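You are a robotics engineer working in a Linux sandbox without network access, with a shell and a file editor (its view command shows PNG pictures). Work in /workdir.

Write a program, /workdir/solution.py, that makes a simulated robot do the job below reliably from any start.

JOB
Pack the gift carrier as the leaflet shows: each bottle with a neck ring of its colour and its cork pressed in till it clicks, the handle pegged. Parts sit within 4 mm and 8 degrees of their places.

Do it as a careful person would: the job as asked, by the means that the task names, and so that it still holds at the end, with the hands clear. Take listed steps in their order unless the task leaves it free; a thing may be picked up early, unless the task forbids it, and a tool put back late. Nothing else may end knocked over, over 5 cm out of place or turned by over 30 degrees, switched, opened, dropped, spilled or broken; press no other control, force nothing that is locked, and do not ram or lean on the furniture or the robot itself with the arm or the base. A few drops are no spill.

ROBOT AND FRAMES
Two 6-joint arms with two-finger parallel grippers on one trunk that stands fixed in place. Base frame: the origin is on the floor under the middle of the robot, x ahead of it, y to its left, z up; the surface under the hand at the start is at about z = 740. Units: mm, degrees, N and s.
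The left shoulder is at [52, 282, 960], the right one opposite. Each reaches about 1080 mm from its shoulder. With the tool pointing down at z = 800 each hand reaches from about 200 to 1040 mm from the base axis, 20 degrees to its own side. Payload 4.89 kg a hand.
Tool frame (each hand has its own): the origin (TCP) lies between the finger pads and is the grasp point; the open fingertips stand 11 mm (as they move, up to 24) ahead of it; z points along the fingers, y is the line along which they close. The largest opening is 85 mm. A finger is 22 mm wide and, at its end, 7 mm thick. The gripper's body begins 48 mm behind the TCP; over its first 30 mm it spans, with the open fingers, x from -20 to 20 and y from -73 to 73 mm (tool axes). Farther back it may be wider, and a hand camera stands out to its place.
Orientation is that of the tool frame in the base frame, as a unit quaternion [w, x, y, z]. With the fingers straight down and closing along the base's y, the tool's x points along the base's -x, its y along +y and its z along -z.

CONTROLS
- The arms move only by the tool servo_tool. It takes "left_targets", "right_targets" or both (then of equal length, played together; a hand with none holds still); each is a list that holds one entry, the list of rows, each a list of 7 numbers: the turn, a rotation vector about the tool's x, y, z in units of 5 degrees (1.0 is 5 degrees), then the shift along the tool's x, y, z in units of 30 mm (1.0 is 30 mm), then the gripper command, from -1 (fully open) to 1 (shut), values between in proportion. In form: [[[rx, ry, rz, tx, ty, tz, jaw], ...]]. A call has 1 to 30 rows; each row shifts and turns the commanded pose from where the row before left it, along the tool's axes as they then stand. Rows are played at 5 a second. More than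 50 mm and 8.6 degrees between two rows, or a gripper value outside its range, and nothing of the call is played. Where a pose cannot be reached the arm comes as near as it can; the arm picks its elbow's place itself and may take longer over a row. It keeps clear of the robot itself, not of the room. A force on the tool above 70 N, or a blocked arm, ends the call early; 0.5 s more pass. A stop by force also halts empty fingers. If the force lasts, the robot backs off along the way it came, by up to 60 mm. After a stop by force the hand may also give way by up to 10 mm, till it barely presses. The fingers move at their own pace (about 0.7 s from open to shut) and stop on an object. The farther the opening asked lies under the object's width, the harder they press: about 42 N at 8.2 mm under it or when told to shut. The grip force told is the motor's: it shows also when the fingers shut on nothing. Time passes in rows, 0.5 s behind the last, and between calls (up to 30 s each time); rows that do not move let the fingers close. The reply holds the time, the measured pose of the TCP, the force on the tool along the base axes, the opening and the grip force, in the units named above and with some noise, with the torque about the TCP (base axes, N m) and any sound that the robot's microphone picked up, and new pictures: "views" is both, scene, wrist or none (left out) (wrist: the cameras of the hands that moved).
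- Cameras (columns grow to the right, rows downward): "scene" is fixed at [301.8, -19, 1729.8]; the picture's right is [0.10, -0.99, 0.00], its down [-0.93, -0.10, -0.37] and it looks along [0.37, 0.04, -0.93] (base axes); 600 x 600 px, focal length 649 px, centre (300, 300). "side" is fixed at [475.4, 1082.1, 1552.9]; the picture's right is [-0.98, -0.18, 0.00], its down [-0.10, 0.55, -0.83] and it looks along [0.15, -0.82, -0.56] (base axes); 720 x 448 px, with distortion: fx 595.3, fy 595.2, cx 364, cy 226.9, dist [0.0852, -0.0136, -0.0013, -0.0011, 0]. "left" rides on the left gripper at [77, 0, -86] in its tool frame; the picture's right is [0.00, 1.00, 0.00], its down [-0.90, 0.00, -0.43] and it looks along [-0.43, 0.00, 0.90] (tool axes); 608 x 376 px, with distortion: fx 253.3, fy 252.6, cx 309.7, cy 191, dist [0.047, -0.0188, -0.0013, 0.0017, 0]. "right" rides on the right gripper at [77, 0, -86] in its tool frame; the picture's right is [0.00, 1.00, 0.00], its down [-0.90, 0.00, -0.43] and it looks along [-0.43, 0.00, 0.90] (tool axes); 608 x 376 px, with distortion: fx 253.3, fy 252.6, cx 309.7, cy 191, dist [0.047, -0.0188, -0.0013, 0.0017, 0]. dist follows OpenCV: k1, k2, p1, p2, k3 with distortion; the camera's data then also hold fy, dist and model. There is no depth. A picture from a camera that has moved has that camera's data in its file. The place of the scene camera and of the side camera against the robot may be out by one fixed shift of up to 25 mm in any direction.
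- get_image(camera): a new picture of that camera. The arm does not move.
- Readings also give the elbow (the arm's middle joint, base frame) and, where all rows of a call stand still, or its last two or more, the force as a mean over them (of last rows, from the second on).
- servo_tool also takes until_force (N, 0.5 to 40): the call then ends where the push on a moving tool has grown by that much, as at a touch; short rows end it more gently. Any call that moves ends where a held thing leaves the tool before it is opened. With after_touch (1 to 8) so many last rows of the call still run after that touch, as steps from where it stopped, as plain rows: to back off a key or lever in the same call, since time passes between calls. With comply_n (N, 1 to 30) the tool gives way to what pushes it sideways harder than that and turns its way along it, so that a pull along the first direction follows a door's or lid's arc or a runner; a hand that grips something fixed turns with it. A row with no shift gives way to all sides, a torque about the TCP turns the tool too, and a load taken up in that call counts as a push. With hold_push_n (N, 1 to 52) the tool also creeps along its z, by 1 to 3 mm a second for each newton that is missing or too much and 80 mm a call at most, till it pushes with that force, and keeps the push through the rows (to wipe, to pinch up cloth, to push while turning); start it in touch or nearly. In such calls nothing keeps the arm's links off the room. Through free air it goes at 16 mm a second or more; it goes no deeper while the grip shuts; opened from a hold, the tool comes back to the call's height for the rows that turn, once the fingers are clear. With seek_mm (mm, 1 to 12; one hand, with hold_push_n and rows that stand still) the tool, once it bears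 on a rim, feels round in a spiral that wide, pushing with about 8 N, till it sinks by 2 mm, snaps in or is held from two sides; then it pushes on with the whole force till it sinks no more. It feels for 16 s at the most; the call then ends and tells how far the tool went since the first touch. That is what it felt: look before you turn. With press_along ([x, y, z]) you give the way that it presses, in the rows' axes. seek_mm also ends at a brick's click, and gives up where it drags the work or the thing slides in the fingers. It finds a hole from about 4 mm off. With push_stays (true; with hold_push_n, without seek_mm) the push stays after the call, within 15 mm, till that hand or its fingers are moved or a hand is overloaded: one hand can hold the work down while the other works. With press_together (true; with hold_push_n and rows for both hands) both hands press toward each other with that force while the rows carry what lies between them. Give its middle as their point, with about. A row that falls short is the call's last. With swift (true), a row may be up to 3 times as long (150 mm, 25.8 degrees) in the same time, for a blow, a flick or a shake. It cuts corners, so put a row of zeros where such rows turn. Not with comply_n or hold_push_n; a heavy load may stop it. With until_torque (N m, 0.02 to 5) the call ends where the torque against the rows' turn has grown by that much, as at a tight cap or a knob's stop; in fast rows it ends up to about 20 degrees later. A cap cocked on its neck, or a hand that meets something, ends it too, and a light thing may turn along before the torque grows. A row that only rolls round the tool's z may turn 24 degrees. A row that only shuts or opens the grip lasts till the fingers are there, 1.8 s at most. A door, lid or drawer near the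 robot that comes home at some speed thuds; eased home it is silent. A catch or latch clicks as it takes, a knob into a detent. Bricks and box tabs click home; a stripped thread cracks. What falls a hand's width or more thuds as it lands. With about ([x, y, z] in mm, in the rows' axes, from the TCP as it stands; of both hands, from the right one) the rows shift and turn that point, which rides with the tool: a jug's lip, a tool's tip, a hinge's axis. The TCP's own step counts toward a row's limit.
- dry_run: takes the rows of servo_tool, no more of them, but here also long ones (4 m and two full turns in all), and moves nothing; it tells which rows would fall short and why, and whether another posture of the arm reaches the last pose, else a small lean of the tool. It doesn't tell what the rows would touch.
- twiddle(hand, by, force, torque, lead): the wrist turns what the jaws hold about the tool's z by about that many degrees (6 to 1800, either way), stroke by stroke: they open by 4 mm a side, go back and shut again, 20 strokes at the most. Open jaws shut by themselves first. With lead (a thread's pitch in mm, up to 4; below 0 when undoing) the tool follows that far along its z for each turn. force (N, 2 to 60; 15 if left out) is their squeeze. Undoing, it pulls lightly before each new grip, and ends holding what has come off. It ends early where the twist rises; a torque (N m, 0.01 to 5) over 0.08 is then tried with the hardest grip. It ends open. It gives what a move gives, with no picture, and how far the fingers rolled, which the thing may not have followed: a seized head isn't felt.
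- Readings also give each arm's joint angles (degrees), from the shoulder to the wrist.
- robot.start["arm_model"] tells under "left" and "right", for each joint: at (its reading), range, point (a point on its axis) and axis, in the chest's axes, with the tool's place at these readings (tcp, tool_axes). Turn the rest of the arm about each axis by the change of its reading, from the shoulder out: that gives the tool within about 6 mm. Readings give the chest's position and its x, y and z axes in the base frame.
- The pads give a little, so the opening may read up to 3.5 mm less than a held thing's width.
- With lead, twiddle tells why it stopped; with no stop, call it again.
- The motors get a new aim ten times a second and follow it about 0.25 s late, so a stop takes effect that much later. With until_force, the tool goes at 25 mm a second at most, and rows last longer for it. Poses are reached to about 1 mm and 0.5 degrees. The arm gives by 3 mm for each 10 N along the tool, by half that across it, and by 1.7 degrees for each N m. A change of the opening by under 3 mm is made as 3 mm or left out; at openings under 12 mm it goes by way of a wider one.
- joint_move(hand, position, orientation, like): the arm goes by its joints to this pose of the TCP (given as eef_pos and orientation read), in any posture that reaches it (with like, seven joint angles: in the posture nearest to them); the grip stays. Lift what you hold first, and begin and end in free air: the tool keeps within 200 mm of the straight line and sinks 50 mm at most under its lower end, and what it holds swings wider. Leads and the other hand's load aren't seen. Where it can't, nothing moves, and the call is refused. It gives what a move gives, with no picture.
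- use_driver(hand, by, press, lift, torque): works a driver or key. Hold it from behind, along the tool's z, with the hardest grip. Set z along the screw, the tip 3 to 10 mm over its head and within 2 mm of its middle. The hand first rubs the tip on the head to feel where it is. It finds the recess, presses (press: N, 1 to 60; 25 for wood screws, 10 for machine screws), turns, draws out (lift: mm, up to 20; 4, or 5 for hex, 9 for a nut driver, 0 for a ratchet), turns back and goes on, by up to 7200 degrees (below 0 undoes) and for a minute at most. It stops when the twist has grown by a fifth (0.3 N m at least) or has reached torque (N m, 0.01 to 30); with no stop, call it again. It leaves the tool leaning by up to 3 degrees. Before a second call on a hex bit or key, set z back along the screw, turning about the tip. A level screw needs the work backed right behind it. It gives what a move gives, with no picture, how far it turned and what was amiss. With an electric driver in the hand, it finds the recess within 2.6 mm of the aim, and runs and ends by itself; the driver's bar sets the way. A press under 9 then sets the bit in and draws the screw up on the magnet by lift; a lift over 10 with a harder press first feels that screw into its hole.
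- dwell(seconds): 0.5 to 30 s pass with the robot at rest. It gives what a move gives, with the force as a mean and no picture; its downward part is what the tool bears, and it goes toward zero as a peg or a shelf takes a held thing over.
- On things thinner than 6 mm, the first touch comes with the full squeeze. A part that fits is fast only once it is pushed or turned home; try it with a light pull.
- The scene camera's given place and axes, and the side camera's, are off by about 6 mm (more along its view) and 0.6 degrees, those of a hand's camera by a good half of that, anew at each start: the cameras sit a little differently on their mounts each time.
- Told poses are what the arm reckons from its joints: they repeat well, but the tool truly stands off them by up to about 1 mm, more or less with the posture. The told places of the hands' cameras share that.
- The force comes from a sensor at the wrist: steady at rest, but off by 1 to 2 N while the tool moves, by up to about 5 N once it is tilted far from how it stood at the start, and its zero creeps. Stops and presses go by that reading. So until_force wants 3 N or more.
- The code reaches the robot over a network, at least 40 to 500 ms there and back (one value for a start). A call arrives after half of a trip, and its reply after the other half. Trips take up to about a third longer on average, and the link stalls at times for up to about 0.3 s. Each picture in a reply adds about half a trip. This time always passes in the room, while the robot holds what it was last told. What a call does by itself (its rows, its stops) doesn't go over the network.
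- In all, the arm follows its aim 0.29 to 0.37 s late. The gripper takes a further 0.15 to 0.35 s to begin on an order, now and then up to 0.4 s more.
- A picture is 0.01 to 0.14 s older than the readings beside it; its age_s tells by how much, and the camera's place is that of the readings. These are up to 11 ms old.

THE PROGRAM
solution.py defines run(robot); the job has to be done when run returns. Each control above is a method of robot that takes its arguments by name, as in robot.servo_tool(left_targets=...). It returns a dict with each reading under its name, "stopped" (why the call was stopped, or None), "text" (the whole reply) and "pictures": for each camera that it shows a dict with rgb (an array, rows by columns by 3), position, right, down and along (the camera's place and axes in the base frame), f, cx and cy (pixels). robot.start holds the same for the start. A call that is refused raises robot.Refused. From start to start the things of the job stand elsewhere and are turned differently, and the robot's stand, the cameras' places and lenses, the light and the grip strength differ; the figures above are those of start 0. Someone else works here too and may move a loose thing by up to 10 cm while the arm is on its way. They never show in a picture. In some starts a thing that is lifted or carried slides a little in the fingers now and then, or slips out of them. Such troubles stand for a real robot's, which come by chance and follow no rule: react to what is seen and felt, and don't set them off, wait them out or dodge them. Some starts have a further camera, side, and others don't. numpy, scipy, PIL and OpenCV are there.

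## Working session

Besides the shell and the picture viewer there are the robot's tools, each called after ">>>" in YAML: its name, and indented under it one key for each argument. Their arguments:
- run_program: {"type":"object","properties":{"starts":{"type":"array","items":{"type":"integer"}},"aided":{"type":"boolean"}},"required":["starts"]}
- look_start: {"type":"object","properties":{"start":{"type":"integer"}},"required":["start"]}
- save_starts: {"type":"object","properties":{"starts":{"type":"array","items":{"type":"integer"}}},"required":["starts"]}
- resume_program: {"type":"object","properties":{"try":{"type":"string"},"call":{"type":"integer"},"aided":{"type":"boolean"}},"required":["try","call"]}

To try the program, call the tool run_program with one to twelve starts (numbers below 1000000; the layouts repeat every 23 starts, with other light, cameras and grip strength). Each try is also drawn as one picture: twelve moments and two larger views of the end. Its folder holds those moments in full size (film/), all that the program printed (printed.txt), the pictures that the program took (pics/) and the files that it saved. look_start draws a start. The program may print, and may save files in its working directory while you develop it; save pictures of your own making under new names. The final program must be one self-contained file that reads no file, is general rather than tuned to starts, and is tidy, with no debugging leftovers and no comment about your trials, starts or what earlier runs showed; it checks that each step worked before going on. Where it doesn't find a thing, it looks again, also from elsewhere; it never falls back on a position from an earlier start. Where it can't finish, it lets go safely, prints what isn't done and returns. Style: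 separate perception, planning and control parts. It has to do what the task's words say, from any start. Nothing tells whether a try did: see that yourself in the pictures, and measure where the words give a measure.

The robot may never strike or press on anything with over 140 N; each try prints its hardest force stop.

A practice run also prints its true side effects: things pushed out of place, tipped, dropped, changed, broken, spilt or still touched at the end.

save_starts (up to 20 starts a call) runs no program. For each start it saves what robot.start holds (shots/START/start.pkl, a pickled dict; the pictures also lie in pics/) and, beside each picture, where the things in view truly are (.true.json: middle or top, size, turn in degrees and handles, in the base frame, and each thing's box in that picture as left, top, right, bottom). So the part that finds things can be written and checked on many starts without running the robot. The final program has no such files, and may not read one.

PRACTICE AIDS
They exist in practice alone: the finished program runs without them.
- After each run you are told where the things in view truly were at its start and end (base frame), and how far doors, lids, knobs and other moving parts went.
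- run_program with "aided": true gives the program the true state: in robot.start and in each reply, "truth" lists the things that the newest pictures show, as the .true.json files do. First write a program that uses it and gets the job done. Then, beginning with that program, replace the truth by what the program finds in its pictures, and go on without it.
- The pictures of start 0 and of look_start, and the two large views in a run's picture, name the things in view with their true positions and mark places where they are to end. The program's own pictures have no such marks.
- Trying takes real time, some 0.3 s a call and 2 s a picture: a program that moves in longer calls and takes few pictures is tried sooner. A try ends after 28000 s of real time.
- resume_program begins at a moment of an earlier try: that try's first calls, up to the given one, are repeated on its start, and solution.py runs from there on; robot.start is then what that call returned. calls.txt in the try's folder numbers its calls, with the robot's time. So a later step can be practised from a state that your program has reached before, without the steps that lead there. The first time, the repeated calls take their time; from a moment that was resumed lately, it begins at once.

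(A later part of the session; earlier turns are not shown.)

```bash
cd /workdir; sed -n 480,730p src/c_perception.py
```

```text
                          for _ in range(count)]
        self.carrier, self.rack, self.board = (self.of(kind)[0] for kind in (CARRIER, RACK, BOARD))
        self.table, self.shunned = None, []
        self.inventory += [Thing(kind, "dark wood", seat, self.rack)
                           for kind, seat in zip(DIVIDERS, RACK_SEATS)]

    @property
    def things(self):
        return [thing for thing in self.inventory if thing.is_found]

    @property
    def missing(self):
        return [thing for thing in self.inventory if thing.seat is None]

    def of(self, kind):
        return [thing for thing in self.inventory if thing.kind is kind]

    def without(self, *left_out):
        return [thing for thing in self.things if thing not in left_out]

    def group(self, thing):
        """The thing with the dividers that stand in it."""
        return [thing] + [other for other in self.inventory if other.holder is thing is self.rack]

    def forget(self, thing):
        thing.last_pose, thing.seat, thing.holder = thing.pose, None, None

    def try_pose(self, thing, frame, views, sigmas):
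        """Fits a thing on the table from this pose on. Returns the outcome."""
        thing.put(frame)
        if thing.kind.is_round and abs(frame[2, 2]) > 0.9:
            sigmas = sigmas[:5] + (0.05,)
        edges = fit(self.group(thing), views, self.things, sigmas)
        return Finding(thing.pose, edges, *agreement(self.group(thing), views, self.things))

    def near_pose(self, thing, frame, views):
        """The best fit on the table near this pose; in doubt it seeks wider."""
        findings = [self.try_pose(thing, frame, views, ON_TABLE)]
        if findings[0].merit < SURE_MERIT:
            findings.append(self.try_pose(thing, frame, views, ON_TABLE_WIDE))
        return max(findings, key=lambda finding: finding.merit)

    def best_pose(self, thing, frame, views):
        """The same, but it also tries how else the thing can lie. One view may hide the neck of a fallen bottle."""
        best, is_lying = self.near_pose(thing, frame, views), abs(frame[2, 2]) < 0.9
        findings = [best]
        if thing.kind is BOARD or is_lying and (thing.kind in DIVIDERS or thing.kind is BOTTLE and len(views) > 1):
            for _ in range(min(len(views), 2)):
                findings.append(self.near_pose(thing, end_for_end(thing.kind, findings[-1].pose), views))
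        elif thing.kind is LEAFLET:
            findings += [self.try_pose(thing, frame @ shift(x) @ turn("z", yaw), views, ON_TABLE_WIDE)
                         for x in (0, 20) for yaw in (-16, 0, 16)]
        elif thing.kind.is_small and best.colour > 0.25:
            findings += self.other_rests(thing, best, views)
        return max(findings, key=lambda finding: finding.merit + 0.07 * (abs(finding.pose[2, 2] - frame[2, 2]) < 0.1))

    def other_rests(self, thing, found, views):
        """Fits of a small part that rests otherwise than found. One view can't tell on which end it stands."""
        is_standing, is_single = abs(found.pose[2, 2]) > 0.9, len(views) == 1
        rests = thing.kind.rests
        if is_standing and (found.colour > 0.7 if is_single else found.edges > 0.6):
            rests = [rest for rest in rests if not is_single and rest[2, 2] * found.pose[2, 2] < -0.9]
        middle = apply(found.pose, thing.kind.shape.middle)
        spot = shift(*middle[:2], TABLE) @ turn("z", heading(found.pose[:3, 1]) - 90)
        near = sorted(views, key=lambda view: np.linalg.norm(view.pose[:3, 3] - spot[:3, 3]))[:4]
        rough = [self.try_pose(thing, spot @ turn("z", yaw) @ rest, near, ON_TABLE[:5] + (16,))
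                 for rest in rests for yaw in thing.kind.yaws(rest, 30)]
        return [self.try_pose(thing, finding.pose, views, ON_TABLE)
                for finding in sorted(rough, key=lambda finding: -finding.merit)[:3]]

    def find_in_seat(self, thing, views):
        """Looks whether a part that has slipped out of the fingers sits in the seat that was below it."""
        if thing.seat_below:
            thing.holder, thing.seat = thing.seat_below
            views = [view for view in views if thing.is_found and self.shows(thing, view)]
            if views and self.fit_in_seat(thing, views, FALLEN) > LEAST_SUPPORT:
                thing.seat_below = None
            else:
                thing.holder = thing.seat = None
        return thing.is_found

    def find_aslant(self, thing, views):
        """Looks, near where it fell, for a divider or the bar that leans on other things or is caught in them."""
        middle, merits = likely_slant(thing, views, self.things), []
        for roll in (0, 180) if thing.kind in DIVIDERS else [-heading((middle[2, 2], middle[2, 1]))]:
            thing.put(middle @ turn("x", roll) @ pose(-thing.kind.shape.middle))
            edges = [self.fit_in_seat(thing, views, tuple(share * np.array(TUMBLED))) for share in (1, 0.5)]
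            merits.append((edges[-1] + 0.02 * thing.pose[2, 2], thing.pose))
        merit, frame = max(merits, key=lambda merit: merit[0])
        thing.seat = frame if merit > LEAST_SUPPORT else None
        return thing.is_found

    def find_on_board(self, thing, views):
        """Looks for a small part where the top of the board is least like its wood; how it lies stays open."""
        spots = level_grid(np.arange(-92, 93, 2.0), np.arange(-38, 39, 2.0), BOARD_TOP)
        points, masks = apply(self.board.pose, spots), [view.free(self.without(self.board)) for view in views]
        tones = np.dstack([fused(views, pictures, masks, points) for pictures in zip(*(view.tones for view in views))])
        oddness = np.linalg.norm(tones - np.median(tones, axis=(0, 1)), axis=-1)
        for mark in BOARD_MARKS:
            middle = mark[1:].mean(axis=0)
            oddness[np.linalg.norm(spots - middle, axis=-1) < np.linalg.norm(mark[0] - middle) + 3] = 0
        oddness = ndimage.gaussian_filter(oddness, 3, mode="constant")
        if oddness.max() > LEAST_ODDNESS:
            labels = ndimage.label(oddness > oddness.max() / 2)[0]
            thing.put(pose(points[labels == labels.flat[oddness.argmax()]].mean(axis=0)))
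        return thing.is_found

    def search(self, views, wanted):
        """Looks in the views for these things, in their order."""
        wanted = [thing for thing in wanted if not self.find_in_seat(thing, views)]
        for _, alike in itertools.groupby(wanted, lambda thing: (thing.kind, thing.colour)):
            alike, known, frames = list(alike), self.things, []
            first = alike[0]
            for rest in first.kind.rests:
                if abs(rest[2, 2]) > 0.9 or not first.kind.is_small:
                    first.put(rest)
                    likely = likely_poses(self.group(first), views, known, self.table, len(alike) + 1)
                    frames += [frame for frame in likely
                               if not first.kind.is_small or all(separation(frame, other)[0] > 30 for other in frames)]
            findings = [self.best_pose(first, frame, views) for frame in frames]
            first.seat = None
            for finding in sorted(findings, key=lambda finding: -finding.merit):
                if alike:
                    alike[0].put(finding.pose)
                    colour, seen = agreement(self.group(alike[0]), views, self.things)
                    if colour > LEAST_AGREEMENT and seen > 0.7:
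                        alike.pop(0).turn_as_before()
                    else:
                        alike[0].seat = None

    def first_survey(self, views):
        """Calibrates the cameras on the fingers, the carrier and the board, and finds everything else."""
        for camera in dict.fromkeys(view.camera for view in views):
            seat_camera([view for view in views if view.camera is camera][:2])
        self.table = table_top(views)
        self.search(views, [thing for thing in self.missing if thing.kind in (LEAFLET, CARRIER, BOARD)])
        marks = [thing for thing in self.things if thing.kind in (CARRIER, BOARD)]
        for _ in range(2):
            calibrate(views, marks, self.things)
        self.search(views, self.missing)

    def tell_dividers_apart(self, views):
        """Decides which of the dividers in the rack has its slot upward."""
        dividers, merits = self.group(self.rack)[1:], []
        for seats in (RACK_SEATS, RACK_SEATS[::-1]):
            for divider, seat in zip(dividers, seats):
                divider.seat = seat
            edges = sum(fit([divider], views, self.things, (1.5, 1.5, 0.15, 0.3, 0.3, 0.5)) for divider in dividers)
            merits.append((edges, [divider.seat for divider in dividers]))
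        for divider, seat in zip(dividers, max(merits, key=lambda merit: merit[0])[1]):
            divider.seat = seat

    def shows(self, thing, view):
        """Whether enough of the thing lies open to the view to tell where it is."""
        points, _, share = view.edges(thing, self.things)
        return share > 0.3 or thing is self.carrier and len(points) > 80

    def share_open(self, thing, eye):
        """The share of the thing's edges that no other thing hides from this eye."""
        points = apply(thing.pose, thing.kind.shape.edges(apply(inverse(thing.pose), eye))[0])
        hidden = [other.kind.shape.hides(apply(inverse(other.pose), points), apply(inverse(other.pose), eye))
                  for other in self.without(thing)]
        return 1 - np.any(hidden, axis=0).mean()

    def locate(self, thing, view):
        """Fits a thing that stands on the table anew. Returns whether it is still there."""
        thing.last_pose = thing.pose
        if not self.shows(thing, view):
            return True
        unmoved = self.try_pose(thing, thing.last_pose, [view], AT_REST)
        finding, least = self.best_pose(thing, thing.last_pose, [view]), LEAST_AGREEMENT
        if finding.merit < unmoved.merit + 0.04:
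            finding, least = unmoved, LEAST_AGREEMENT / 2
        is_there = finding.edges > LEAST_SUPPORT or finding.colour > least and thing is not self.carrier
        thing.put(finding.pose if is_there else thing.last_pose)
        return is_there

    def refit(self, thing, view):
        """Fits a thing anew, after what it sits in. Returns whether that which stands on the table is still there."""
        if thing.holder is None:
            return self.locate(thing, view)
        is_there = self.refit(thing.holder, view)
        if is_there and self.shows(thing, view):
            self.fit_in_seat(thing, [view])
        return is_there

    def fit_in_seat(self, thing, views, play=None):
        play = play or (LEAST_PLAY if thing.is_secured else PLAY.get(thing.kind, LEAST_PLAY))
        return fit([thing], views, self.things, play, thing.pose @ pose(thing.kind.shape.middle))

    def confirm_seat(self, thing, view):
        """Returns whether a part may well be in its seat. If not, it is forgotten, or found beside its rails."""
        if view.edges(thing, self.things)[2] < 0.6:
            return True
        in_seat, seat = self.fit_in_seat(thing, [view]), thing.seat
        if thing.kind in DIVIDERS and thing.holder is self.carrier:
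            beside = self.fit_in_seat(thing, [view], BESIDE_RAILS)
            if beside > max(in_seat + 0.15, LEAST_SUPPORT) and separation(seat, thing.seat)[0] > 4:
                thing.put(thing.pose)
                return False
            thing.seat = seat
        if in_seat < 0.17:
            thing.seat_below = thing.holder, seat
            self.forget(thing)
        return thing.is_found

    def review(self, view):
        """Forgets the place of each thing on the table that this view shows to be gone."""
        for thing in self.things:
            if thing.holder is None and thing.kind is not LEAFLET:
                colour, seen = agreement(self.group(thing), [view], self.things)
                near = np.linalg.norm(thing.middle - view.pose[:3, 3]) < 420
                if near and seen > 0.8 and colour < 0.2 and not self.locate(thing, view):
                    self.forget(thing)

    def fit_in_hand(self, thing, view):
        """Finds how a thing sits between the fingers. Returns whether it seems to have slid.

        A change of size alone is no proof of that, since a dim rim makes a thing look smaller.
        """
        if not self.shows(thing, view):
            return False
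        pads = view.tool @ shift(z=finger_tip(thing.width) - 6)
        steady = fit([thing], [view], self.things, HELD, pads)
        seat, before = thing.seat, apply(thing.pose, thing.kind.shape.corners)
        gain = fit([thing], [view], self.things, SLID, pads) - steady
        across = np.cross(apply(thing.pose, thing.kind.shape.corners) - before, unit(before - view.pose[:3, 3]))
        gain *= np.linalg.norm(across, axis=1).max() > 1.8
        if gain < SURE_GAIN:
            thing.seat = seat
        return gain > (LEAST_GAIN if thing.tries < 2 else SURE_GAIN)

    def fit_from_both_hands(self, thing, views):
        """The same with a view of the other hand too, which shows the plane that a thing can slide in."""
        hand, seat, before = thing.holder, thing.seat, apply(thing.pose, thing.kind.shape.corners)
        others = self.things + [Thing(Kind("hand", gripper_shape(round(hand.width, 1)), ()), "black", hand.pose)]
        pads = hand.pose @ shift(z=finger_tip(thing.width) - 6)
        steady, _, _, slid = (fit([thing], views, others, sigmas, pads)
                              for sigmas in (HELD_FROM_ASIDE, SLID_FROM_ASIDE, SLID, HELD_FROM_ASIDE))
        way = np.linalg.norm(apply(thing.pose, thing.kind.shape.corners) - before, axis=1).max()
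        if slid > max(steady + (-0.03 if way > 3 else 0.08), 0.3):
            return True
        thing.seat = seat
        return False
```

```bash
cd /workdir; sed -n 1,340p src/d_planning.py
```

```text
# ======================================================================================
# Planning
# ======================================================================================

MARGINS = (1.0, 2.5, 5.0, 10.0, 16.0)
CROWDING = (np.inf, 1.0, 0.4, 0.15)
STEEPEST_TILT = 61.0
APPROACH_GAP, TIGHT_GAP, RELEASE_GAP = 16.0, 7.0, 9.0
LOOK_HEIGHT, TRAVEL_HEIGHT = 40.0, 195.0
CEILING, REGRIP_COST, MOST_LEGS = 1130.0, 5.0, 4
STAND_FRONT, STAND_TOP = 235.0, 875.0


class Arm:
    """What one arm can reach with its elbow up, and where its wrist and forearm then are."""
    UPPER, FORE, SIDEWAYS, WRIST, TOOL = 425.0, 392.0, 134.0, 100.0, 242.0
    REACH, MOST_LEAN = UPPER + FORE - 5.0, 20.0

    def __init__(self, side):
        self.side = side
        self.shoulder = np.array([60.0, 420.0 * side, 960.0])
        self.parking = shift(440, 540 * side, 1090) @ DOWN
        self.watching = shift(620, 130 * side, 1130) @ turn("z", -90 * side) @ DOWN @ turn("y", -45)

    def showing(self, tool):
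        """The pose, tilted like this one, in which the hand shows its load to the other's camera."""
        turns = [turn("z", yaw - heading(tool[:3, 1])) @ tool for yaw in (90, -90)]
        frames = np.array([pose((620, 60 * self.side, 1050), frame[:3, :3]) for frame in turns])
        return frames[np.argmax(self.solve(frames)[0])]

    def wrist_chain(self, tools):
        """For tool poses: the flange, the two joints behind it, and the axis that the elbow bends about."""
        fingers = tools[..., :3, 2]
        flange = tools[..., :3, 3] - self.TOOL * fingers
        away = flange - self.shoulder
        span = np.maximum(np.hypot(away[..., 0], away[..., 1]), self.SIDEWAYS + 1)
        bearing = np.arctan2(away[..., 1], away[..., 0]) + self.side * np.arcsin(self.SIDEWAYS / span)
        across = np.stack([-np.sin(bearing), np.cos(bearing), np.zeros_like(bearing)], axis=-1)
        inner = flange - self.WRIST * unit(np.cross(fingers, across))
        return flange, inner, inner + self.side * self.SIDEWAYS * across, across

    def solve(self, tools):
        """For tool poses: how far the arm is from its limits, the last joint's angle, and points along the links."""
        flange, inner, wrist, across = self.wrist_chain(tools)
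        link, length = flange - inner, np.linalg.norm(wrist - self.shoulder, axis=-1)
        spin = np.degrees(np.arctan2((link * tools[..., :3, 1]).sum(-1), -(link * tools[..., :3, 0]).sum(-1)))
        slack = np.min([self.REACH + 1 - length, length - 220, 3 * (171 - np.abs(spin))], axis=0)
        along = np.minimum((self.UPPER ** 2 - self.FORE ** 2 + length ** 2) / (2 * length), self.UPPER)[..., None]
        outward = unit(wrist - self.shoulder)
        elbow = self.shoulder + along * outward + np.sqrt(self.UPPER ** 2 - along ** 2) * np.cross(outward, across)
        links = [flange, inner, (inner + wrist) / 2] + [wrist + share * (elbow - wrist) for share in (0, 0.2, 0.4, 0.6)]
        return slack, -spin, np.stack(links, axis=-2)

    def leaned(self, tools, degrees):
        """The poses with the tool leaned by so much about its TCP, toward the shoulder."""
        if not np.any(degrees):
            return tools
        vectors = unit(np.cross(tools[..., :3, 3] - self.shoulder, UP)) * degrees[..., None]
        turns = Rotation.from_rotvec(vectors.reshape(-1, 3), degrees=True).as_matrix().reshape(vectors.shape + (3,))
        result = tools.copy()
        result[..., :3, :3] = turns @ tools[..., :3, :3]
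        return result

    def lean(self, tools):
        """How far the tool has to lean to get to each of these poses."""
        degrees = np.zeros(tools.shape[:-2])
        for _ in range(4):
            wrist = self.wrist_chain(self.leaned(tools, degrees))[2]
            lack = np.linalg.norm(wrist - self.shoulder, axis=-1) - self.REACH
            if lack.max() <= 0:
                break
            degrees = (degrees + lack / 3.6).clip(0, self.MOST_LEAN)
        return degrees

    def within_reach(self, tools):
        return self.leaned(tools, self.lean(tools))


ARMS = {"left": Arm(1), "right": Arm(-1)}


def surface_points(bodies, spacing):
    """Points all over the bodies' surfaces, their corners among them."""
    clouds = []
    for body in bodies:
        low, high = body.corners.min(axis=0), body.corners.max(axis=0)
        axes = [np.linspace(a, b, int((b - a) / spacing) + 2) for a, b in zip(low, high)]
        points = np.stack(np.meshgrid(*axes), axis=-1).reshape(-1, 3)
        depth = body.distance(points)
        clouds += [body.corners, points[(depth < 0.01) & (depth > -0.7 * spacing)]]
    return np.vstack(clouds).astype(np.float32)


@lru_cache(maxsize=None)
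def hand_points(*widths):
    """Points over the whole hand, in the tool frame, at each of these openings."""
    clouds = [surface_points(HAND_FITTINGS, 11.0)]
    for width in widths:
        bodies = gripper_shape(width).bodies
        clouds += [surface_points(bodies[:2], 4.0), surface_points(bodies[2:], 7.5)]
    return np.vstack(clouds)


class Terrain:
    """Height maps of the table with its things, each grown by one of the margins.

    What stands clear of such a map can go straight up from there, or come straight down to there.
    """
    ORIGIN, SIZE = np.array([100.0, -850.0]), np.array([1300, 1700])

    def __init__(self, scene, left_out=None):
        self.shunned = scene.shunned
        self.maps = [np.full(self.SIZE, TABLE + (1.2 if margin < MARGINS[-1] else margin), np.float32)
                     for margin in MARGINS]
        for thing in scene.without(left_out):
            for body in thing.kind.shape.solids:
                self.add(body, thing.pose)
        coarse = cv2.dilate(self.maps[0], np.ones((5, 5)))[2::5, 2::5]
        self.for_links = np.max([cv2.dilate(coarse, cv2.getStructuringElement(cv2.MORPH_ELLIPSE, (size, size))) + drop
                                 for size, drop in ((29, 25), (23, 52), (15, 68))], axis=0)

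    def add(self, body, frame):
        normals = body.normals @ frame[:3, :3].T
        corners = apply(frame, body.corners)
        slopes = np.where(np.abs(normals[:, 2]) < 1e-4, -1e-4, normals[:, 2])
        for heights, margin in zip(self.maps, MARGINS):
            low = np.clip(corners[:, :2].min(axis=0) - margin - self.ORIGIN, 0, self.SIZE).astype(int)
            high = np.clip(corners[:, :2].max(axis=0) + margin + 2 - self.ORIGIN, 0, self.SIZE).astype(int)
            spots = np.stack(np.mgrid[low[0]:high[0], low[1]:high[1]], axis=-1) + self.ORIGIN
            levels = (margin - body.offsets + normals @ frame[:3, 3] - spots @ normals[:, :2].T) / slopes
            top = np.minimum(levels[..., slopes > 0].min(axis=-1), corners[:, 2].max() + margin)
            patch = heights[low[0]:high[0], low[1]:high[1]]
            np.maximum(patch, np.where(top >= levels[..., slopes < 0].max(axis=-1), top, 0), out=patch)

    def cells(self, points, size=1):
        rows, columns = (((points[..., axis] - self.ORIGIN[axis] + 0.5) / size).astype(np.int32)
                         .clip(0, self.SIZE[axis] // size - 1) for axis in (0, 1))
        return rows * (self.SIZE[1] // size) + columns

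    def depths(self, frames, points, levels):
        """For each of these margins and each frame: how deep each of the points, which ride with it, lies."""
        frames = frames.astype(np.float32)
        placed = points @ frames[..., :3, :3].swapaxes(-1, -2) + frames[..., None, :3, 3]
        cells = self.cells(placed)
        return [self.maps[level].take(cells) - placed[..., 2] for level in levels]

    def crowding(self, frames, points):
        """A cost for each frame that grows as its points come near things; infinite where they touch."""
        counts = [(depth > 0).sum(axis=-1) for depth in self.depths(frames, points, range(len(CROWDING)))]
        cost = sum(weight * np.minimum(np.sqrt(count), 8) / 4 for weight, count in zip(CROWDING[1:], counts[1:]))
        return np.where(counts[0] > 0, np.inf, cost)

    def rise(self, frames, points, floor=0.0):
        """How far each frame has to go up till its points are well clear of all, and this high over the table."""
        lowest = frames[..., 2, 3] + (frames[..., 2, :3].astype(np.float32) @ points.T).min(axis=-1)
        return np.maximum(self.depths(frames, points, [-1])[0].max(axis=-1), TABLE + floor - lowest).clip(0)

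    def slack(self, arm, tools):
        """The arm's room to its limits at these poses; below zero also where a link would touch something."""
        slack, _, links = arm.solve(tools)
        clear = (links[..., 2] > self.for_links.take(self.cells(links, 5))).all(axis=-1)
        clear &= ((links[..., 0] > STAND_FRONT) | (links[..., 2] > STAND_TOP)).all(axis=-1)
        for other_arm in (arm.parking[:2, 3] * (1, -1), (60, -300 * arm.side)):
            clear &= np.linalg.norm(links[..., :2] - other_arm, axis=-1).min(axis=-1) > 230
        return np.where(clear, slack, -1.0)

    def dislike(self, arm, tools):
        """A cost for tool poses that are like those with which this arm has failed before."""
        return sum(5 * (np.linalg.norm(tools[:, :2, 3] - tool[:2, 3], axis=1) < 50)
                   * np.exp(-((tools[:, :3, :3] - tool[:3, :3]) ** 2).sum(axis=(1, 2)))
                   for other, tool in self.shunned if other is arm)


def raised(frames, heights):
    frames = np.array(frames)
    frames[..., 2, 3] += heights
    return frames


def backed_off(tools):
    """The tool poses drawn back along the fingers."""
    return tools @ shift(z=-20)


def is_above(a, b):
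    """Whether the way from a to b is straight down."""
    return np.linalg.norm(a[:2] - b[:2]) < 0.3


# ---- Grips, and the legs on which a thing goes from place to place ----

@dataclass(eq=False)
class Grip:
    """A tool pose in a thing's frame, with the thing's width between the fingers."""
    pose: np.ndarray
    width: float
    cost: float = 0.0


@lru_cache(maxsize=None)
def grips(kind):
    """The grips that hold a thing of this kind well, the cheapest first."""
    found = [grip for hold in kind.holds for grip in grips_on(kind, hold)]
    return sorted(found + list(edge_grips() if kind in DIVIDERS else ()), key=lambda grip: grip.cost)


def purchase(kind, hold, tool):
    """Those points of a hold that lie under the pads of a tool at this pose, and their share of a full grip."""
    on_pad = apply(inverse(tool @ shift(z=finger_tip(hold.width))), np.insert(hold.contact, 1, 0, axis=1))[:, ::2]
    held = on_pad[(np.abs(on_pad[:, 0]) < PAD_HALF_WIDTH - (2.5 if kind.is_round else 0)) & (on_pad[:, 1] < -0.5)]
    depth = min(np.ptp(hold.contact[:, 1]) + 1, 16)
    return held, len(held) / depth if kind.is_round else (len(held) / (depth * 2 * PAD_HALF_WIDTH)) ** 0.6


def grips_on(kind, hold):
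    low, high = hold.contact.min(axis=0), hold.contact.max(axis=0)
    middle, size = (low + high) / 2, high - low
    xs = middle[0] + (np.arange(-7.5, 7.6, 2.5) if kind.is_round else np.linspace(-1, 1, 35) * (size[0] / 2 + 1))
    zs = np.arange(max(low[1] - 5, high[1] - 19), high[1] + 1, 1.5 if size[1] < 15 else 3.0)
    for tilt, x, z in itertools.product(range(-hold.steepest, hold.steepest + 1, 10), xs, zs):
        tips = shift(x, 0, z if abs(tilt) <= 90 else 2 * middle[1] - z) @ turn("y", tilt) @ DOWN
        tool = tips @ shift(z=-finger_tip(hold.width))
        held, share = purchase(kind, hold, tool)
        if share > 0.48 and (kind is not BOTTLE or clears(kind, tool @ shift(z=4), hold.width + 3)):
            cost = 3 * max(0.0, 1 - share) + 10 * max(0.0, 0.7 - share) + 1.5 * np.sin(np.radians(tilt)) ** 2
            cost += abs(held[:, 0].mean()) / 6 if kind.is_round else abs(x) / 100
            if kind is BAR and abs(x) > 20 and not in_sight(apply(inverse(tool), (-81 * np.sign(x), 0, 6))):
                cost += 4
            yield Grip(tool, hold.width, cost)


def edge_grips():
    """Grips that pinch a divider which lies flat from edge to edge; if slanted, they can stand it on end."""
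    for yaw, x, z, tilt in itertools.product((0, 180), (-36, -14, 14, 36), (-1.1, -0.4), (-45, -30, 0, 30, 45)):
        corner = shift(z=26) @ turn("x", 90) @ turn("z", yaw) @ shift(x, 0, z) @ turn("y", tilt) @ DOWN
        yield Grip(corner @ shift(np.sign(tilt) * PAD_HALF_WIDTH, 0, -finger_tip(52)), 52, 7 + z + abs(tilt) / 30)


def in_sight(point):
    """Whether the hand's camera sees this point of the tool's x-z plane, past the palm."""
    x, _, z = point - CAMERA_MOUNT[:3, 3]
    return -8 < np.degrees(np.arctan2(-x, z)) < 54


def clears(kind, tool, opening):
    """Whether a hand at this pose in a thing's frame stays off the thing."""
    points = apply(tool, hand_points(opening))
    return all(body.distance(points).min() > 0.8 for body in kind.shape.solids)


def between_pads(thing, tool, grip):
    """The thing's pose in the tool frame once the pads, which were to take this grip, have squared it."""
    found = inverse(tool) @ thing.pose
    seat = turn("y", rotation_vector(found @ grip)[1]) @ inverse(grip)
    return moved(seat, (apply(found, thing.kind.shape.middle) - apply(seat, thing.kind.shape.middle)) * (1, 0, 1))


class Station:
    """A place at which a thing is taken or left, with the tool poses that can do that there.

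    way holds the thing's poses on its last stretch, the place itself last; it comes straight down to the first.
    The fingers open by gap there. With a drop, they let go that far above the place.
    """

    def __init__(self, kind, way, terrain, gap, cost=0.0, holder=None, drop=0.0):
        self.kind, self.terrain, self.gap, self.holder, self.drop = kind, terrain, gap, holder, drop
        way = [*way[:-1], raised(way[-1], drop)]
        self.way, self.cost, self.known = np.array(way), cost + (1 + drop / 4 if drop else 0), {}
        self.most_lean = 1.0 if len(way) > 1 or holder else 7.0
        self.seats = self.way if holder is None else inverse(holder.pose) @ self.way
        self.headroom = max(LOOK_HEIGHT - self.way[0][2, 3] + self.pose[2, 3], 10.0,
                            float(terrain.rise(self.way[0], thing_points(kind))))
        self.sweep = np.array([between(a, b, share) for a, b in zip(way[:-1], way[1:]) if not is_above(a, b)
                               for share in np.arange(0, 1, 25 / separation(a, b)[0])] + [self.pose])

    @property
    def pose(self):
        return self.way[-1]

    @cached_property
    def for_taking(self):
        """The station at which a thing that was left here is taken again."""
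        return Station(self.kind, [raised(self.pose, -self.drop)], self.terrain, APPROACH_GAP)

    def present_way(self):
        """The way as it lies now that more may be known of the holder."""
        return self.seats if self.holder is None else self.holder.pose @ self.seats

    def stances(self, grip):
        """For each hand that can use this grip here: the cost, the grip as best turned on the thing, and the rise."""
        if grip not in self.known:
            self.known[grip], choices = {}, self.turns_of(grip)
            for name, arm in ARMS.items() if len(choices) else ():
                near = choices[arm.lean(self.sweep[:, None] @ choices).max(axis=0) <= self.most_lean]
                costs, rises = self.rate(arm, grip, near) if len(near) else ([np.inf], None)
                if min(costs) < np.inf:
                    self.known[grip][name] = min(costs), near[np.argmin(costs)], rises[np.argmin(costs)]
        return self.known[grip]

    def turns_of(self, grip):
        """Those of the like grips all round the thing that come from above and aren't plainly blocked."""
        choices = self.kind.symmetries @ grip.pose
        tools = self.pose @ choices
        is_fit = (-tools[:, 2, 2] > np.cos(np.radians(STEEPEST_TILT))) & (np.abs(tools[:, 2, 1]) < 0.2)
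        if self.kind is BOTTLE:
            overhang = (tools @ shift(z=finger_tip(grip.width)))[:, :3, 3] - apply(self.pose, BOTTLE.shape.middle)
            is_fit &= np.linalg.norm(overhang[:, :2], axis=1) < 25
        few_points = hand_points(grip.width, grip.width + self.gap)[::13]
        return choices[is_fit][self.terrain.depths(tools[is_fit], few_points, [0])[0].max(axis=-1) <= 0]

    def rate(self, arm, grip, choices):
        """The cost of each of these turns of a grip for one arm, and the height from which it comes down."""
        terrain, shut, opened = self.terrain, hand_points(grip.width), hand_points(grip.width, grip.width + self.gap)
        firsts, tools = self.way[0] @ choices, arm.within_reach(self.sweep[:, None] @ choices)
        costs = terrain.crowding(tools[-1], opened) + terrain.crowding(tools[:-1], shut).max(axis=0, initial=0)
        costs += 1.5 * (1 - tools[-1, :, 2, 2] ** 2) - 0.5 * tools[-1, :, 2, 0] + terrain.dislike(arm, firsts)
        lows = np.maximum(terrain.rise(firsts, opened), self.headroom)
        highs = np.maximum(lows, terrain.rise(self.way[0], thing_points(self.kind), TRAVEL_HEIGHT))
        leans = arm.lean(np.array([firsts, raised(firsts, lows)]))
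        descent = np.array([arm.leaned(raised(firsts, share * lows), (1 - share, share) @ leans)
                            for share in (0.4, 0.7, 1)])
        if leans.any():
            load = apply(inverse(grip.pose), thing_points(self.kind)) if len(self.way) > 1 else opened
            costs += (terrain.crowding(descent, np.vstack([shut, load])).max(axis=0) + leans.sum(axis=0) / 4).clip(
                max=np.where(leans.any(axis=0), np.inf, 0))
        low = terrain.slack(arm, np.concatenate([tools, descent])).min(axis=0)
        high = np.minimum(low, terrain.slack(arm, raised(firsts, highs)))
        costs += 0.5 + 3 * (1 - np.clip((low + high) / 100, -0.3, 1)) ** 2
        return np.where(low > 0, costs, np.inf), np.where(high > 0, highs, lows)


@lru_cache(maxsize=None)
def thing_points(kind):
    return surface_points(kind.shape.solids, 6.0)


@dataclass
class Leg:
```

```bash
cd /workdir; sed -n 340,670p src/d_planning.py
```

```text
class Leg:
    """One hand carries the thing with one grip, given as it is turned on the thing at either end.

    The fingers come down open by gap; lift and hover are the heights over the two ends from which the hand looks first.
    """
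    cost: float
    hand: str
    width: float
    gap: float
    end: Station
    take: np.ndarray
    lift: float
    leave: np.ndarray
    hover: float


def best_leg(start, end, limit=np.inf):
    best = None
    for grip in grips(start.kind):
        if grip.cost >= limit:
            break
        if start.known.get(grip) == {}:
            continue
        for hand, (leave_cost, *leaving) in end.stances(grip).items():
            if grip.cost + leave_cost < limit and hand in start.stances(grip):
                take_cost, *taking = start.stances(grip)[hand]
                if grip.cost + take_cost + leave_cost < limit:
                    limit = grip.cost + take_cost + leave_cost
                    best = Leg(limit, hand, grip.width, start.gap, end, *taking, *leaving)
    return best


def plan_legs(start, goals, stops):
    """The cheapest chain of legs from the start to one of the goals, by way of the stops if need be."""
    best, limit = None, np.inf
    chains = {start: (0.0, [])}
    for _ in range(MOST_LEGS):
        for (station, (cost, legs)), goal in itertools.product(chains.items(), goals):
            leg = best_leg(station, goal, limit - cost - goal.cost)
            if leg:
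                best, limit = legs + [leg], cost + leg.cost + goal.cost
        longer = {}
        for station, (cost, legs) in chains.items():
            for stop in stops() if limit > cost + REGRIP_COST + 2 else ():
                known = longer.get(stop.for_taking, (np.inf,))[0]
                leg = best_leg(station, stop, min(limit, known) - cost - stop.cost - 2)
                if leg:
                    longer[stop.for_taking] = (cost + leg.cost + stop.cost, legs + [leg])
        chains = longer
    return best


def spare_seats(thing, scene):
    """The free slots of the rack or holes of the board that take this part, as (holder, seat on it)."""
    holder, seats = scene.rack if thing.kind in DIVIDERS else scene.board, SPARE_SEATS.get(thing.kind, [])
    if thing.kind in DIVIDERS and abs(thing.pose[2, 1]) > 0.3:
        seats = [seat @ shift(z=47.5) @ turn("y", tilt) @ shift(z=-26) for seat in seats for tilt in (90, -90)] + seats
    taken = [apply(other.seat, other.kind.shape.middle) for other in scene.without(thing) if other.holder is holder]
    return [(holder, seat) for seat in seats if holder.is_found
            and all(np.linalg.norm(apply(seat, thing.kind.shape.middle)[:2] - spot[:2]) > 20 for spot in taken)]


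def stopping_places(thing, scene, terrain, drop=0.0):
    """Free places at which the thing can be set down to take it anew, with another grip or the other hand."""
    kind, stations = thing.kind, []

    def add(place, entry, holder=None, cost=0.0, least_drop=0.0):
        stations.append(Station(kind, [raised(place, entry), place], terrain, RELEASE_GAP, REGRIP_COST + cost, holder,
                                max(drop, least_drop)))

    for holder, seat in spare_seats(thing, scene):
        add(holder.pose @ seat, 21, holder)
    for spot in free_spots(kind, scene, terrain):
        for yaw in kind.yaws(kind.rests[0], 60) if kind not in DIVIDERS else ():
            add(shift(*spot, TABLE) @ turn("z", yaw), 16, cost=3.0 if kind in (CORK, PEG) else 0.0)
        for yaw in range(0, 360, 60) if thing.pose[2, 2] < 0.9 and 90 in kind.tilts else ():
            lying = kind.rests[kind.tilts.index(90)]
            add(shift(*spot, TABLE) @ turn("z", yaw) @ lying, 16, least_drop=kind.is_small * (16 - lying[2, 3]))
    return stations


def free_spots(kind, scene, terrain):
    """Up to three roomy spots on the table that both hands reach well."""
    room = ndimage.distance_transform_edt(terrain.maps[0][::10, ::10] < TABLE + 3) * 10
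    spots = np.stack(np.indices(room.shape), axis=-1) * 10.0 + terrain.ORIGIN
    farthest = np.max([np.linalg.norm(spots - arm.shoulder[:2], axis=-1) for arm in ARMS.values()], axis=0)
    merit = np.minimum(room - kind.shape.radius, 90) - 0.6 * np.abs(farthest - 680)
    edge = -scene.table.distance(np.insert(spots, 2, TABLE, axis=-1))
    merit[np.minimum(room, edge - 50) < kind.shape.radius * (0.4 if kind is BOTTLE else 1) + 22] = -np.inf
    for _ in range(3):
        spot = spots[np.unravel_index(np.argmax(merit), merit.shape)]
        if merit.max() > -np.inf:
            yield spot
        merit[np.linalg.norm(spots - spot, axis=-1) < 110] = -np.inf


# ---- Routes through free air ----

def stretch(arm, a, b):
    """Closely spaced poses from a to b; the tool turns about the vertical the way that its last joint allows."""
    swing = wrap(heading(b[:3, 1]) - heading(a[:3, 1]))
    spins = arm.solve(np.array([a, b]))[1]
    bearings = [heading(frame[:3, 3] - arm.shoulder) for frame in (a, b)]
    swing += 360 * np.round((spins[1] - spins[0] + bearings[1] - bearings[0] - swing) / 360)
    rest = rotation_vector(inverse(a) @ turn("z", -swing) @ b)
    count = int(max(np.linalg.norm(b[:3, 3] - a[:3, 3]) / 8, abs(swing) / 3, np.linalg.norm(rest) / 2)) + 2
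    shares = np.linspace(0, 1, count)[:, None]
    frames = np.tile(np.eye(4), (count, 1, 1))
    frames[:, :3, 3] = a[:3, 3] + shares * (b[:3, 3] - a[:3, 3])
    frames[:, :3, :3] = (Rotation.from_rotvec(shares * swing * UP, degrees=True).as_matrix() @ a[:3, :3]
                         @ Rotation.from_rotvec(shares * rest, degrees=True).as_matrix())
    return frames


def waypoints(arm, lows):
    """Ways between two poses to choose from: level ones, the lowest first, and then ones with a bend."""
    for level in np.arange(780, CEILING, 20):
        yield [raised(frame, max(0.0, level - frame[2, 3])) for frame in lows]
    direct, chance = stretch(arm, *lows), np.random.default_rng(0)
    for _ in range(300):
        via = direct[int(chance.uniform(0.0, 1.0) * len(direct))].copy()
        via[:3, 3] += chance.uniform(0, 0.3) * (arm.shoulder - via[:3, 3]) + chance.uniform(-80, 80, 3)
        via[2, 3] = chance.uniform(min(frame[2, 3] for frame in lows), CEILING)
        first, last = (raised(frame, max(0.0, chance.uniform(-150, 150))) for frame in lows)
        yield [first, via, last]


def plan_route(arm, start, end, points, terrain):
    """Stretches that lead up from the start, over everything, and down to the end; None if there is no such way."""
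    least = min(0.0, *arm.solve(arm.within_reach(np.array([start, end])))[0]) - 1
    for floor in (TRAVEL_HEIGHT, 135.0, 90.0, 50.0, 0.0):
        lows = [raised(frame, terrain.rise(frame, points, floor) + 0.1) for frame in (start, end)]
        for way in waypoints(arm, lows) if arm.solve(arm.within_reach(np.array(lows)))[0].min() >= least else ():
            route = [stretch(arm, a, b) for a, b in zip([start] + way, way + [end])]
            high, upright = arm.within_reach(np.concatenate(route[1:-1])), np.concatenate([route[0], route[-1]])
            if (terrain.slack(arm, high).min() >= least and np.abs(np.diff(arm.solve(high)[1])).max() < 40
                    and terrain.rise(high, points, floor).max() <= 0
                    and terrain.crowding(arm.within_reach(upright)[arm.lean(upright) > 1], points).sum() < np.inf):
                return [frames for frames in route if max(separation(frames[0], frames[-1])) > 0.5]
    return None


# ---- What the leaflet shows ----

PACKING_ORDER = (LOWER_DIVIDER, UPPER_DIVIDER, BOTTLE, RING, CORK, BAR, PEG)
BOTTLE_CELLS = {"red": [(-CELL, CELL), (CELL, -CELL)], "yellow": [(CELL, CELL), (-CELL, -CELL)]}
ENTRY_HEIGHTS = {LOWER_DIVIDER: 52.0, UPPER_DIVIDER: 58.0, BOTTLE: 60.0, RING: 37.0, CORK: 20.0, PEG: 22.0}
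SAFE_DROPS = {BOTTLE: (0, 5), RING: (0, 6, 14), CORK: (0, 6), PEG: (0, 4, 8)}
RING_SEAT, CORK_SEAT = shift(z=89.5), shift(z=106)
BAR_SEAT = shift(z=152.3)
PEG_SEATS = [shift(66 * side, 0, -3) for side in SIDES]


def ways_in(kind, seat):
    """The last stretches on which a thing can reach its seat, as lists of the poses at which to look and go on."""
    if kind is LOWER_DIVIDER:
        return [[raised(seat @ turn("z", twist), 90), raised(seat, ENTRY_HEIGHTS[kind]), seat]
                for twist in (18, -18, 35, -35)]
    if kind is BAR:
        return [[seat @ shift(side * distance) for distance in (145, 135, 126, 98, 68, 39, 29, 23)] for side in SIDES]
    return [[raised(seat, ENTRY_HEIGHTS[kind]), seat]]


def open_seats(thing, scene):
    """The places that the leaflet shows for this part and that are still free, as (holder, seat on it)."""
    carrier, bottles = scene.carrier, scene.of(BOTTLE)
    seats = {LOWER_DIVIDER: [(carrier, shift(z=CARRIER_FLOOR))],
             UPPER_DIVIDER: [(carrier, shift(z=CARRIER_FLOOR) @ turn("z", 90))],
             BOTTLE: [(carrier, shift(x, y, CARRIER_FLOOR)) for x, y in BOTTLE_CELLS.get(thing.colour, ())],
             RING: [(bottle, RING_SEAT) for bottle in bottles if bottle.colour == thing.colour],
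             CORK: [(bottle, CORK_SEAT) for bottle in bottles],
             BAR: [(carrier, BAR_SEAT)],
             PEG: [(scene.of(BAR)[0], seat) for seat in PEG_SEATS]}[thing.kind]
    taken = [other.pose for other in scene.of(thing.kind) if other.is_packed]
    return [(holder, seat) for holder, seat in seats
            if all(separation(holder.pose @ seat, frame)[0] > 20 for frame in taken)]


def seat_below(thing, scene):
    """The free seat, if any, into which a part would drop from where it is, as (holder, seat on it)."""
    for holder, seat in spare_seats(thing, scene) + (open_seats(thing, scene) if scene.carrier.is_found else []):
        frame = holder.pose @ seat
        aside = np.linalg.norm((apply(frame, thing.kind.shape.middle) - thing.middle)[:2])
        if aside < 20 and frame[:3, 2] @ thing.pose[:3, 2] > 0.8:
            return holder, seat
    return None


def goals_for(thing, scene, terrain):
    return [Station(thing.kind, way, terrain, RELEASE_GAP, holder=holder, drop=drop)
            for drop in SAFE_DROPS.get(thing.kind, [0]) for holder, seat in open_seats(thing, scene)
            for way in ways_in(thing.kind, holder.pose @ seat)]


def plan_packing(thing, scene):
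    """The legs that bring a part from where it is to one of its places in the carrier; None if there are none."""
    terrain = Terrain(scene, thing)
    goals, stops = goals_for(thing, scene, terrain), lru_cache(lambda: stopping_places(thing, scene, terrain))
    roomy, tight = (Station(thing.kind, [thing.pose], terrain, gap) for gap in (APPROACH_GAP, TIGHT_GAP))
    return plan_legs(roomy, goals, stops) or plan_legs(tight, goals, stops)


def plan_leaving(thing, scene, may_pack=True):
    """For a part in a hand, gripped as it is: the leg to its place in the carrier, or else to a stopping place."""
    terrain, hand, legs = Terrain(scene, thing), thing.holder.name, []
    grip = Grip(inverse(thing.seat), thing.width)
    may_pack &= thing.kind.is_round or purchase(thing.kind, thing.kind.holds[0], grip.pose)[1] > 0.42
    stations = [station for drop in (0, 5, 10) for station in stopping_places(thing, scene, terrain, drop)]
    for station in stations + (goals_for(thing, scene, terrain) if may_pack else []):
        if hand in station.stances(grip):
            cost, *leaving = station.stances(grip)[hand]
            legs.append(Leg(cost + 2 * station.cost, hand, grip.width, 0.0, station, grip.pose, 0.0, *leaving))
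    return min(legs, key=lambda leg: leg.cost, default=None)


def plan_setting_down(thing, scene):
    """The tool pose at which the hand and its load come lowest over a free spot.

    The tool stays tilted as it is, but a bar on its side is rolled so far that it will tip over.
    """
    hand, terrain, width = thing.holder, Terrain(scene, thing), round(thing.width)
    points = np.vstack([hand_points(width, width + RELEASE_GAP), apply(thing.seat, thing_points(thing.kind))])
    rolled = [shift(*-thing.middle[:2]) @ thing.pose @ turn("x", roll) @ inverse(thing.seat)
              for roll in ((-56, 56) if thing.is_bar_on_its_side else (0,))]
    tools = np.array([shift(*spot) @ turn("z", yaw) @ tool for tool in rolled for yaw in range(0, 360, 30)
                      for spot in [*free_spots(thing.kind, scene, terrain), thing.middle[:2]]])
    tools = raised(tools, terrain.depths(tools, points, [0])[0].max(axis=-1) + 0.1)
    slack = np.min([terrain.slack(hand.arm, raised(tools, height)) for height in (0, TRAVEL_HEIGHT)], axis=0)
    crowding = terrain.crowding(tools, points) + terrain.crowding(backed_off(tools), points).clip(max=5)
    return tools[np.argmax(np.minimum(slack, 60) - 100 * (slack < 0) - 3 * tools[:, 2, 3] - 10 * crowding)]


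def plan_looking(thing, scene, hand):
    """The tool pose, high over everything, from which the hand's camera sees most of a part."""
    above = shift(*thing.middle[:2], TABLE + TRAVEL_HEIGHT + 30)
    tools = hand.arm.within_reach(np.array([above @ turn("z", yaw) @ DOWN @ shift(-back)
                                            for yaw in range(0, 360, 30) for back in (30, 70)]))
    merits = [scene.share_open(thing, (tool @ CAMERA_MOUNT)[:3, 3]) - separation(tool, hand.aim)[1] / 1000
              for tool in tools]
    return tools[np.argmax(merits - 2.0 * (Terrain(scene).slack(hand.arm, tools) < 0))]


def plan_centring(bar, scene):
    """The leg that slides the bar, which rests in both slots, to their middle."""
    terrain = Terrain(scene, bar)
    seat = min(scene.carrier.pose @ BAR_SEAT @ BAR.symmetries, key=lambda frame: separation(frame, bar.pose)[1])
    start, end = (Station(BAR, [frame], terrain, APPROACH_GAP, holder=scene.carrier) for frame in (bar.pose, seat))
    return best_leg(start, end)


@dataclass
class Stance:
    """How a hand works at a place: its pose against the place, its opening, and the height to come down from."""
    hand: str
    pose: np.ndarray
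    opening: float
    lift: float


def best_stance(station, choices):
    """The best way to take one of these grips at the station; None if there is none."""
    options = [(grip.cost + cost, Stance(hand, choice, grip.width + station.gap, rise))
               for grip in choices for hand, (cost, choice, rise) in station.stances(grip).items()]
    return min(options, key=lambda option: option[0])[1] if options else None


def fingertips_on(spot):
    """Shut fingertips on this spot of a thing, upright or slanted, as grips."""
    return [Grip(spot @ turn("y", tilt) @ DOWN @ shift(np.sign(tilt) * (PAD_HALF_WIDTH - 1), 0, -finger_tip(0)), 0.0,
                 abs(tilt) / 30) for tilt in range(-40, 41, 10)]


def plan_pressing(thing, scene):
    """The stance that puts shut fingertips on the middle of the thing's top."""
    tips = fingertips_on(shift(z=thing.kind.shape.corners[:, 2].max()))
    return best_stance(Station(thing.kind, [thing.pose], Terrain(scene, thing), 0.0), tips)


def top_pinches(divider):
    """An upright frame a little below the top of a leaning divider, and the pinches that take it there."""
    points = apply(divider.pose, np.insert(DIVIDER_HOLDS[0].contact, 1, 0, axis=1))
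    level = points[np.abs(points[:, 2].max() - 9 - points[:, 2]) < 1]
    place = pose(level.mean(axis=0)) @ turn("z", heading(divider.pose[:3, 1]) - 90)
    width, length = round(8 + 18 * abs(np.tan(np.radians(divider.lean)))), np.ptp(apply(inverse(place), level)[:, 0])
    return place, [Grip(shift(x, 0, -6) @ turn("y", tilt) @ DOWN @ shift(z=-finger_tip(width)), width,
                        abs(x) / 30 + abs(tilt) / 20)
                   for x in np.linspace(-0.3, 0.3, 7) * length for tilt in range(-30, 31, 10)]


def plan_fishing(thing, scene):
    """A place and a stance to pinch a leaning divider or a bar on its side by the top, or a small part like a ring."""
    if thing.kind in DIVIDERS and abs(thing.lean) < 65:
        kind, (place, pinches) = thing.kind, top_pinches(thing)
    elif thing.is_bar_on_its_side:
        kind, place = BAR, thing.pose @ inverse(BAR_ON_ITS_SIDE)
        pinches = [Grip(shift(x, 0, 10 + finger_tip(BAR_THICKNESS)) @ DOWN, BAR_THICKNESS, abs(x) / 50)
                   for x in range(-60, 61, 15)]
    else:
        kind, place = RING, shift(*thing.middle[:2], apply(thing.pose, thing.kind.shape.corners)[:, 2].min())
        pinches = grips(RING) if thing.kind.is_small else ()
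    terrain = Terrain(scene, thing)
    stances = (best_stance(Station(kind, [place], terrain, gap), pinches) for gap in (APPROACH_GAP, TIGHT_GAP))
    return next(((place, stance) for stance in stances if stance), None)


def plan_dragging(thing, scene):
    """A spot on top of a low part, a way that takes the part into the open, and a stance to drag it by that spot."""
    terrain, points = Terrain(scene, thing), apply(thing.pose, thing_points(thing.kind))
    top, ways = points[:, 2].max(), circle(50.0, count=16)
    paths = points + np.linspace(0, 1, 11)[:, None, None] * ways[:, None, None]
    room = ndimage.distance_transform_edt(terrain.maps[0] < TABLE + 3).take(terrain.cells(paths))
    touching, last_room = (room == 0).sum(axis=2), room[:, -1].min(axis=1)
    is_open = (np.diff(touching) <= 0).all(axis=1) & (last_room > 10) & (top < TABLE + 45)
    is_open &= scene.table.distance(thing.middle + ways) < -thing.kind.shape.radius
    merits = np.minimum(last_room, 35) - 0.1 * ways[:, 0]
    for way in ways[is_open][np.argsort(-merits[is_open])]:
        for aside in (0, 3, 6):
            spot = moved(shift(*thing.middle[:2], top), aside * unit(way))
            stance = best_stance(Station(RING, [spot, moved(spot, way)], terrain, 0.0), fingertips_on(np.eye(4)))
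            if stance:
                return spot, way, stance
    return None
```

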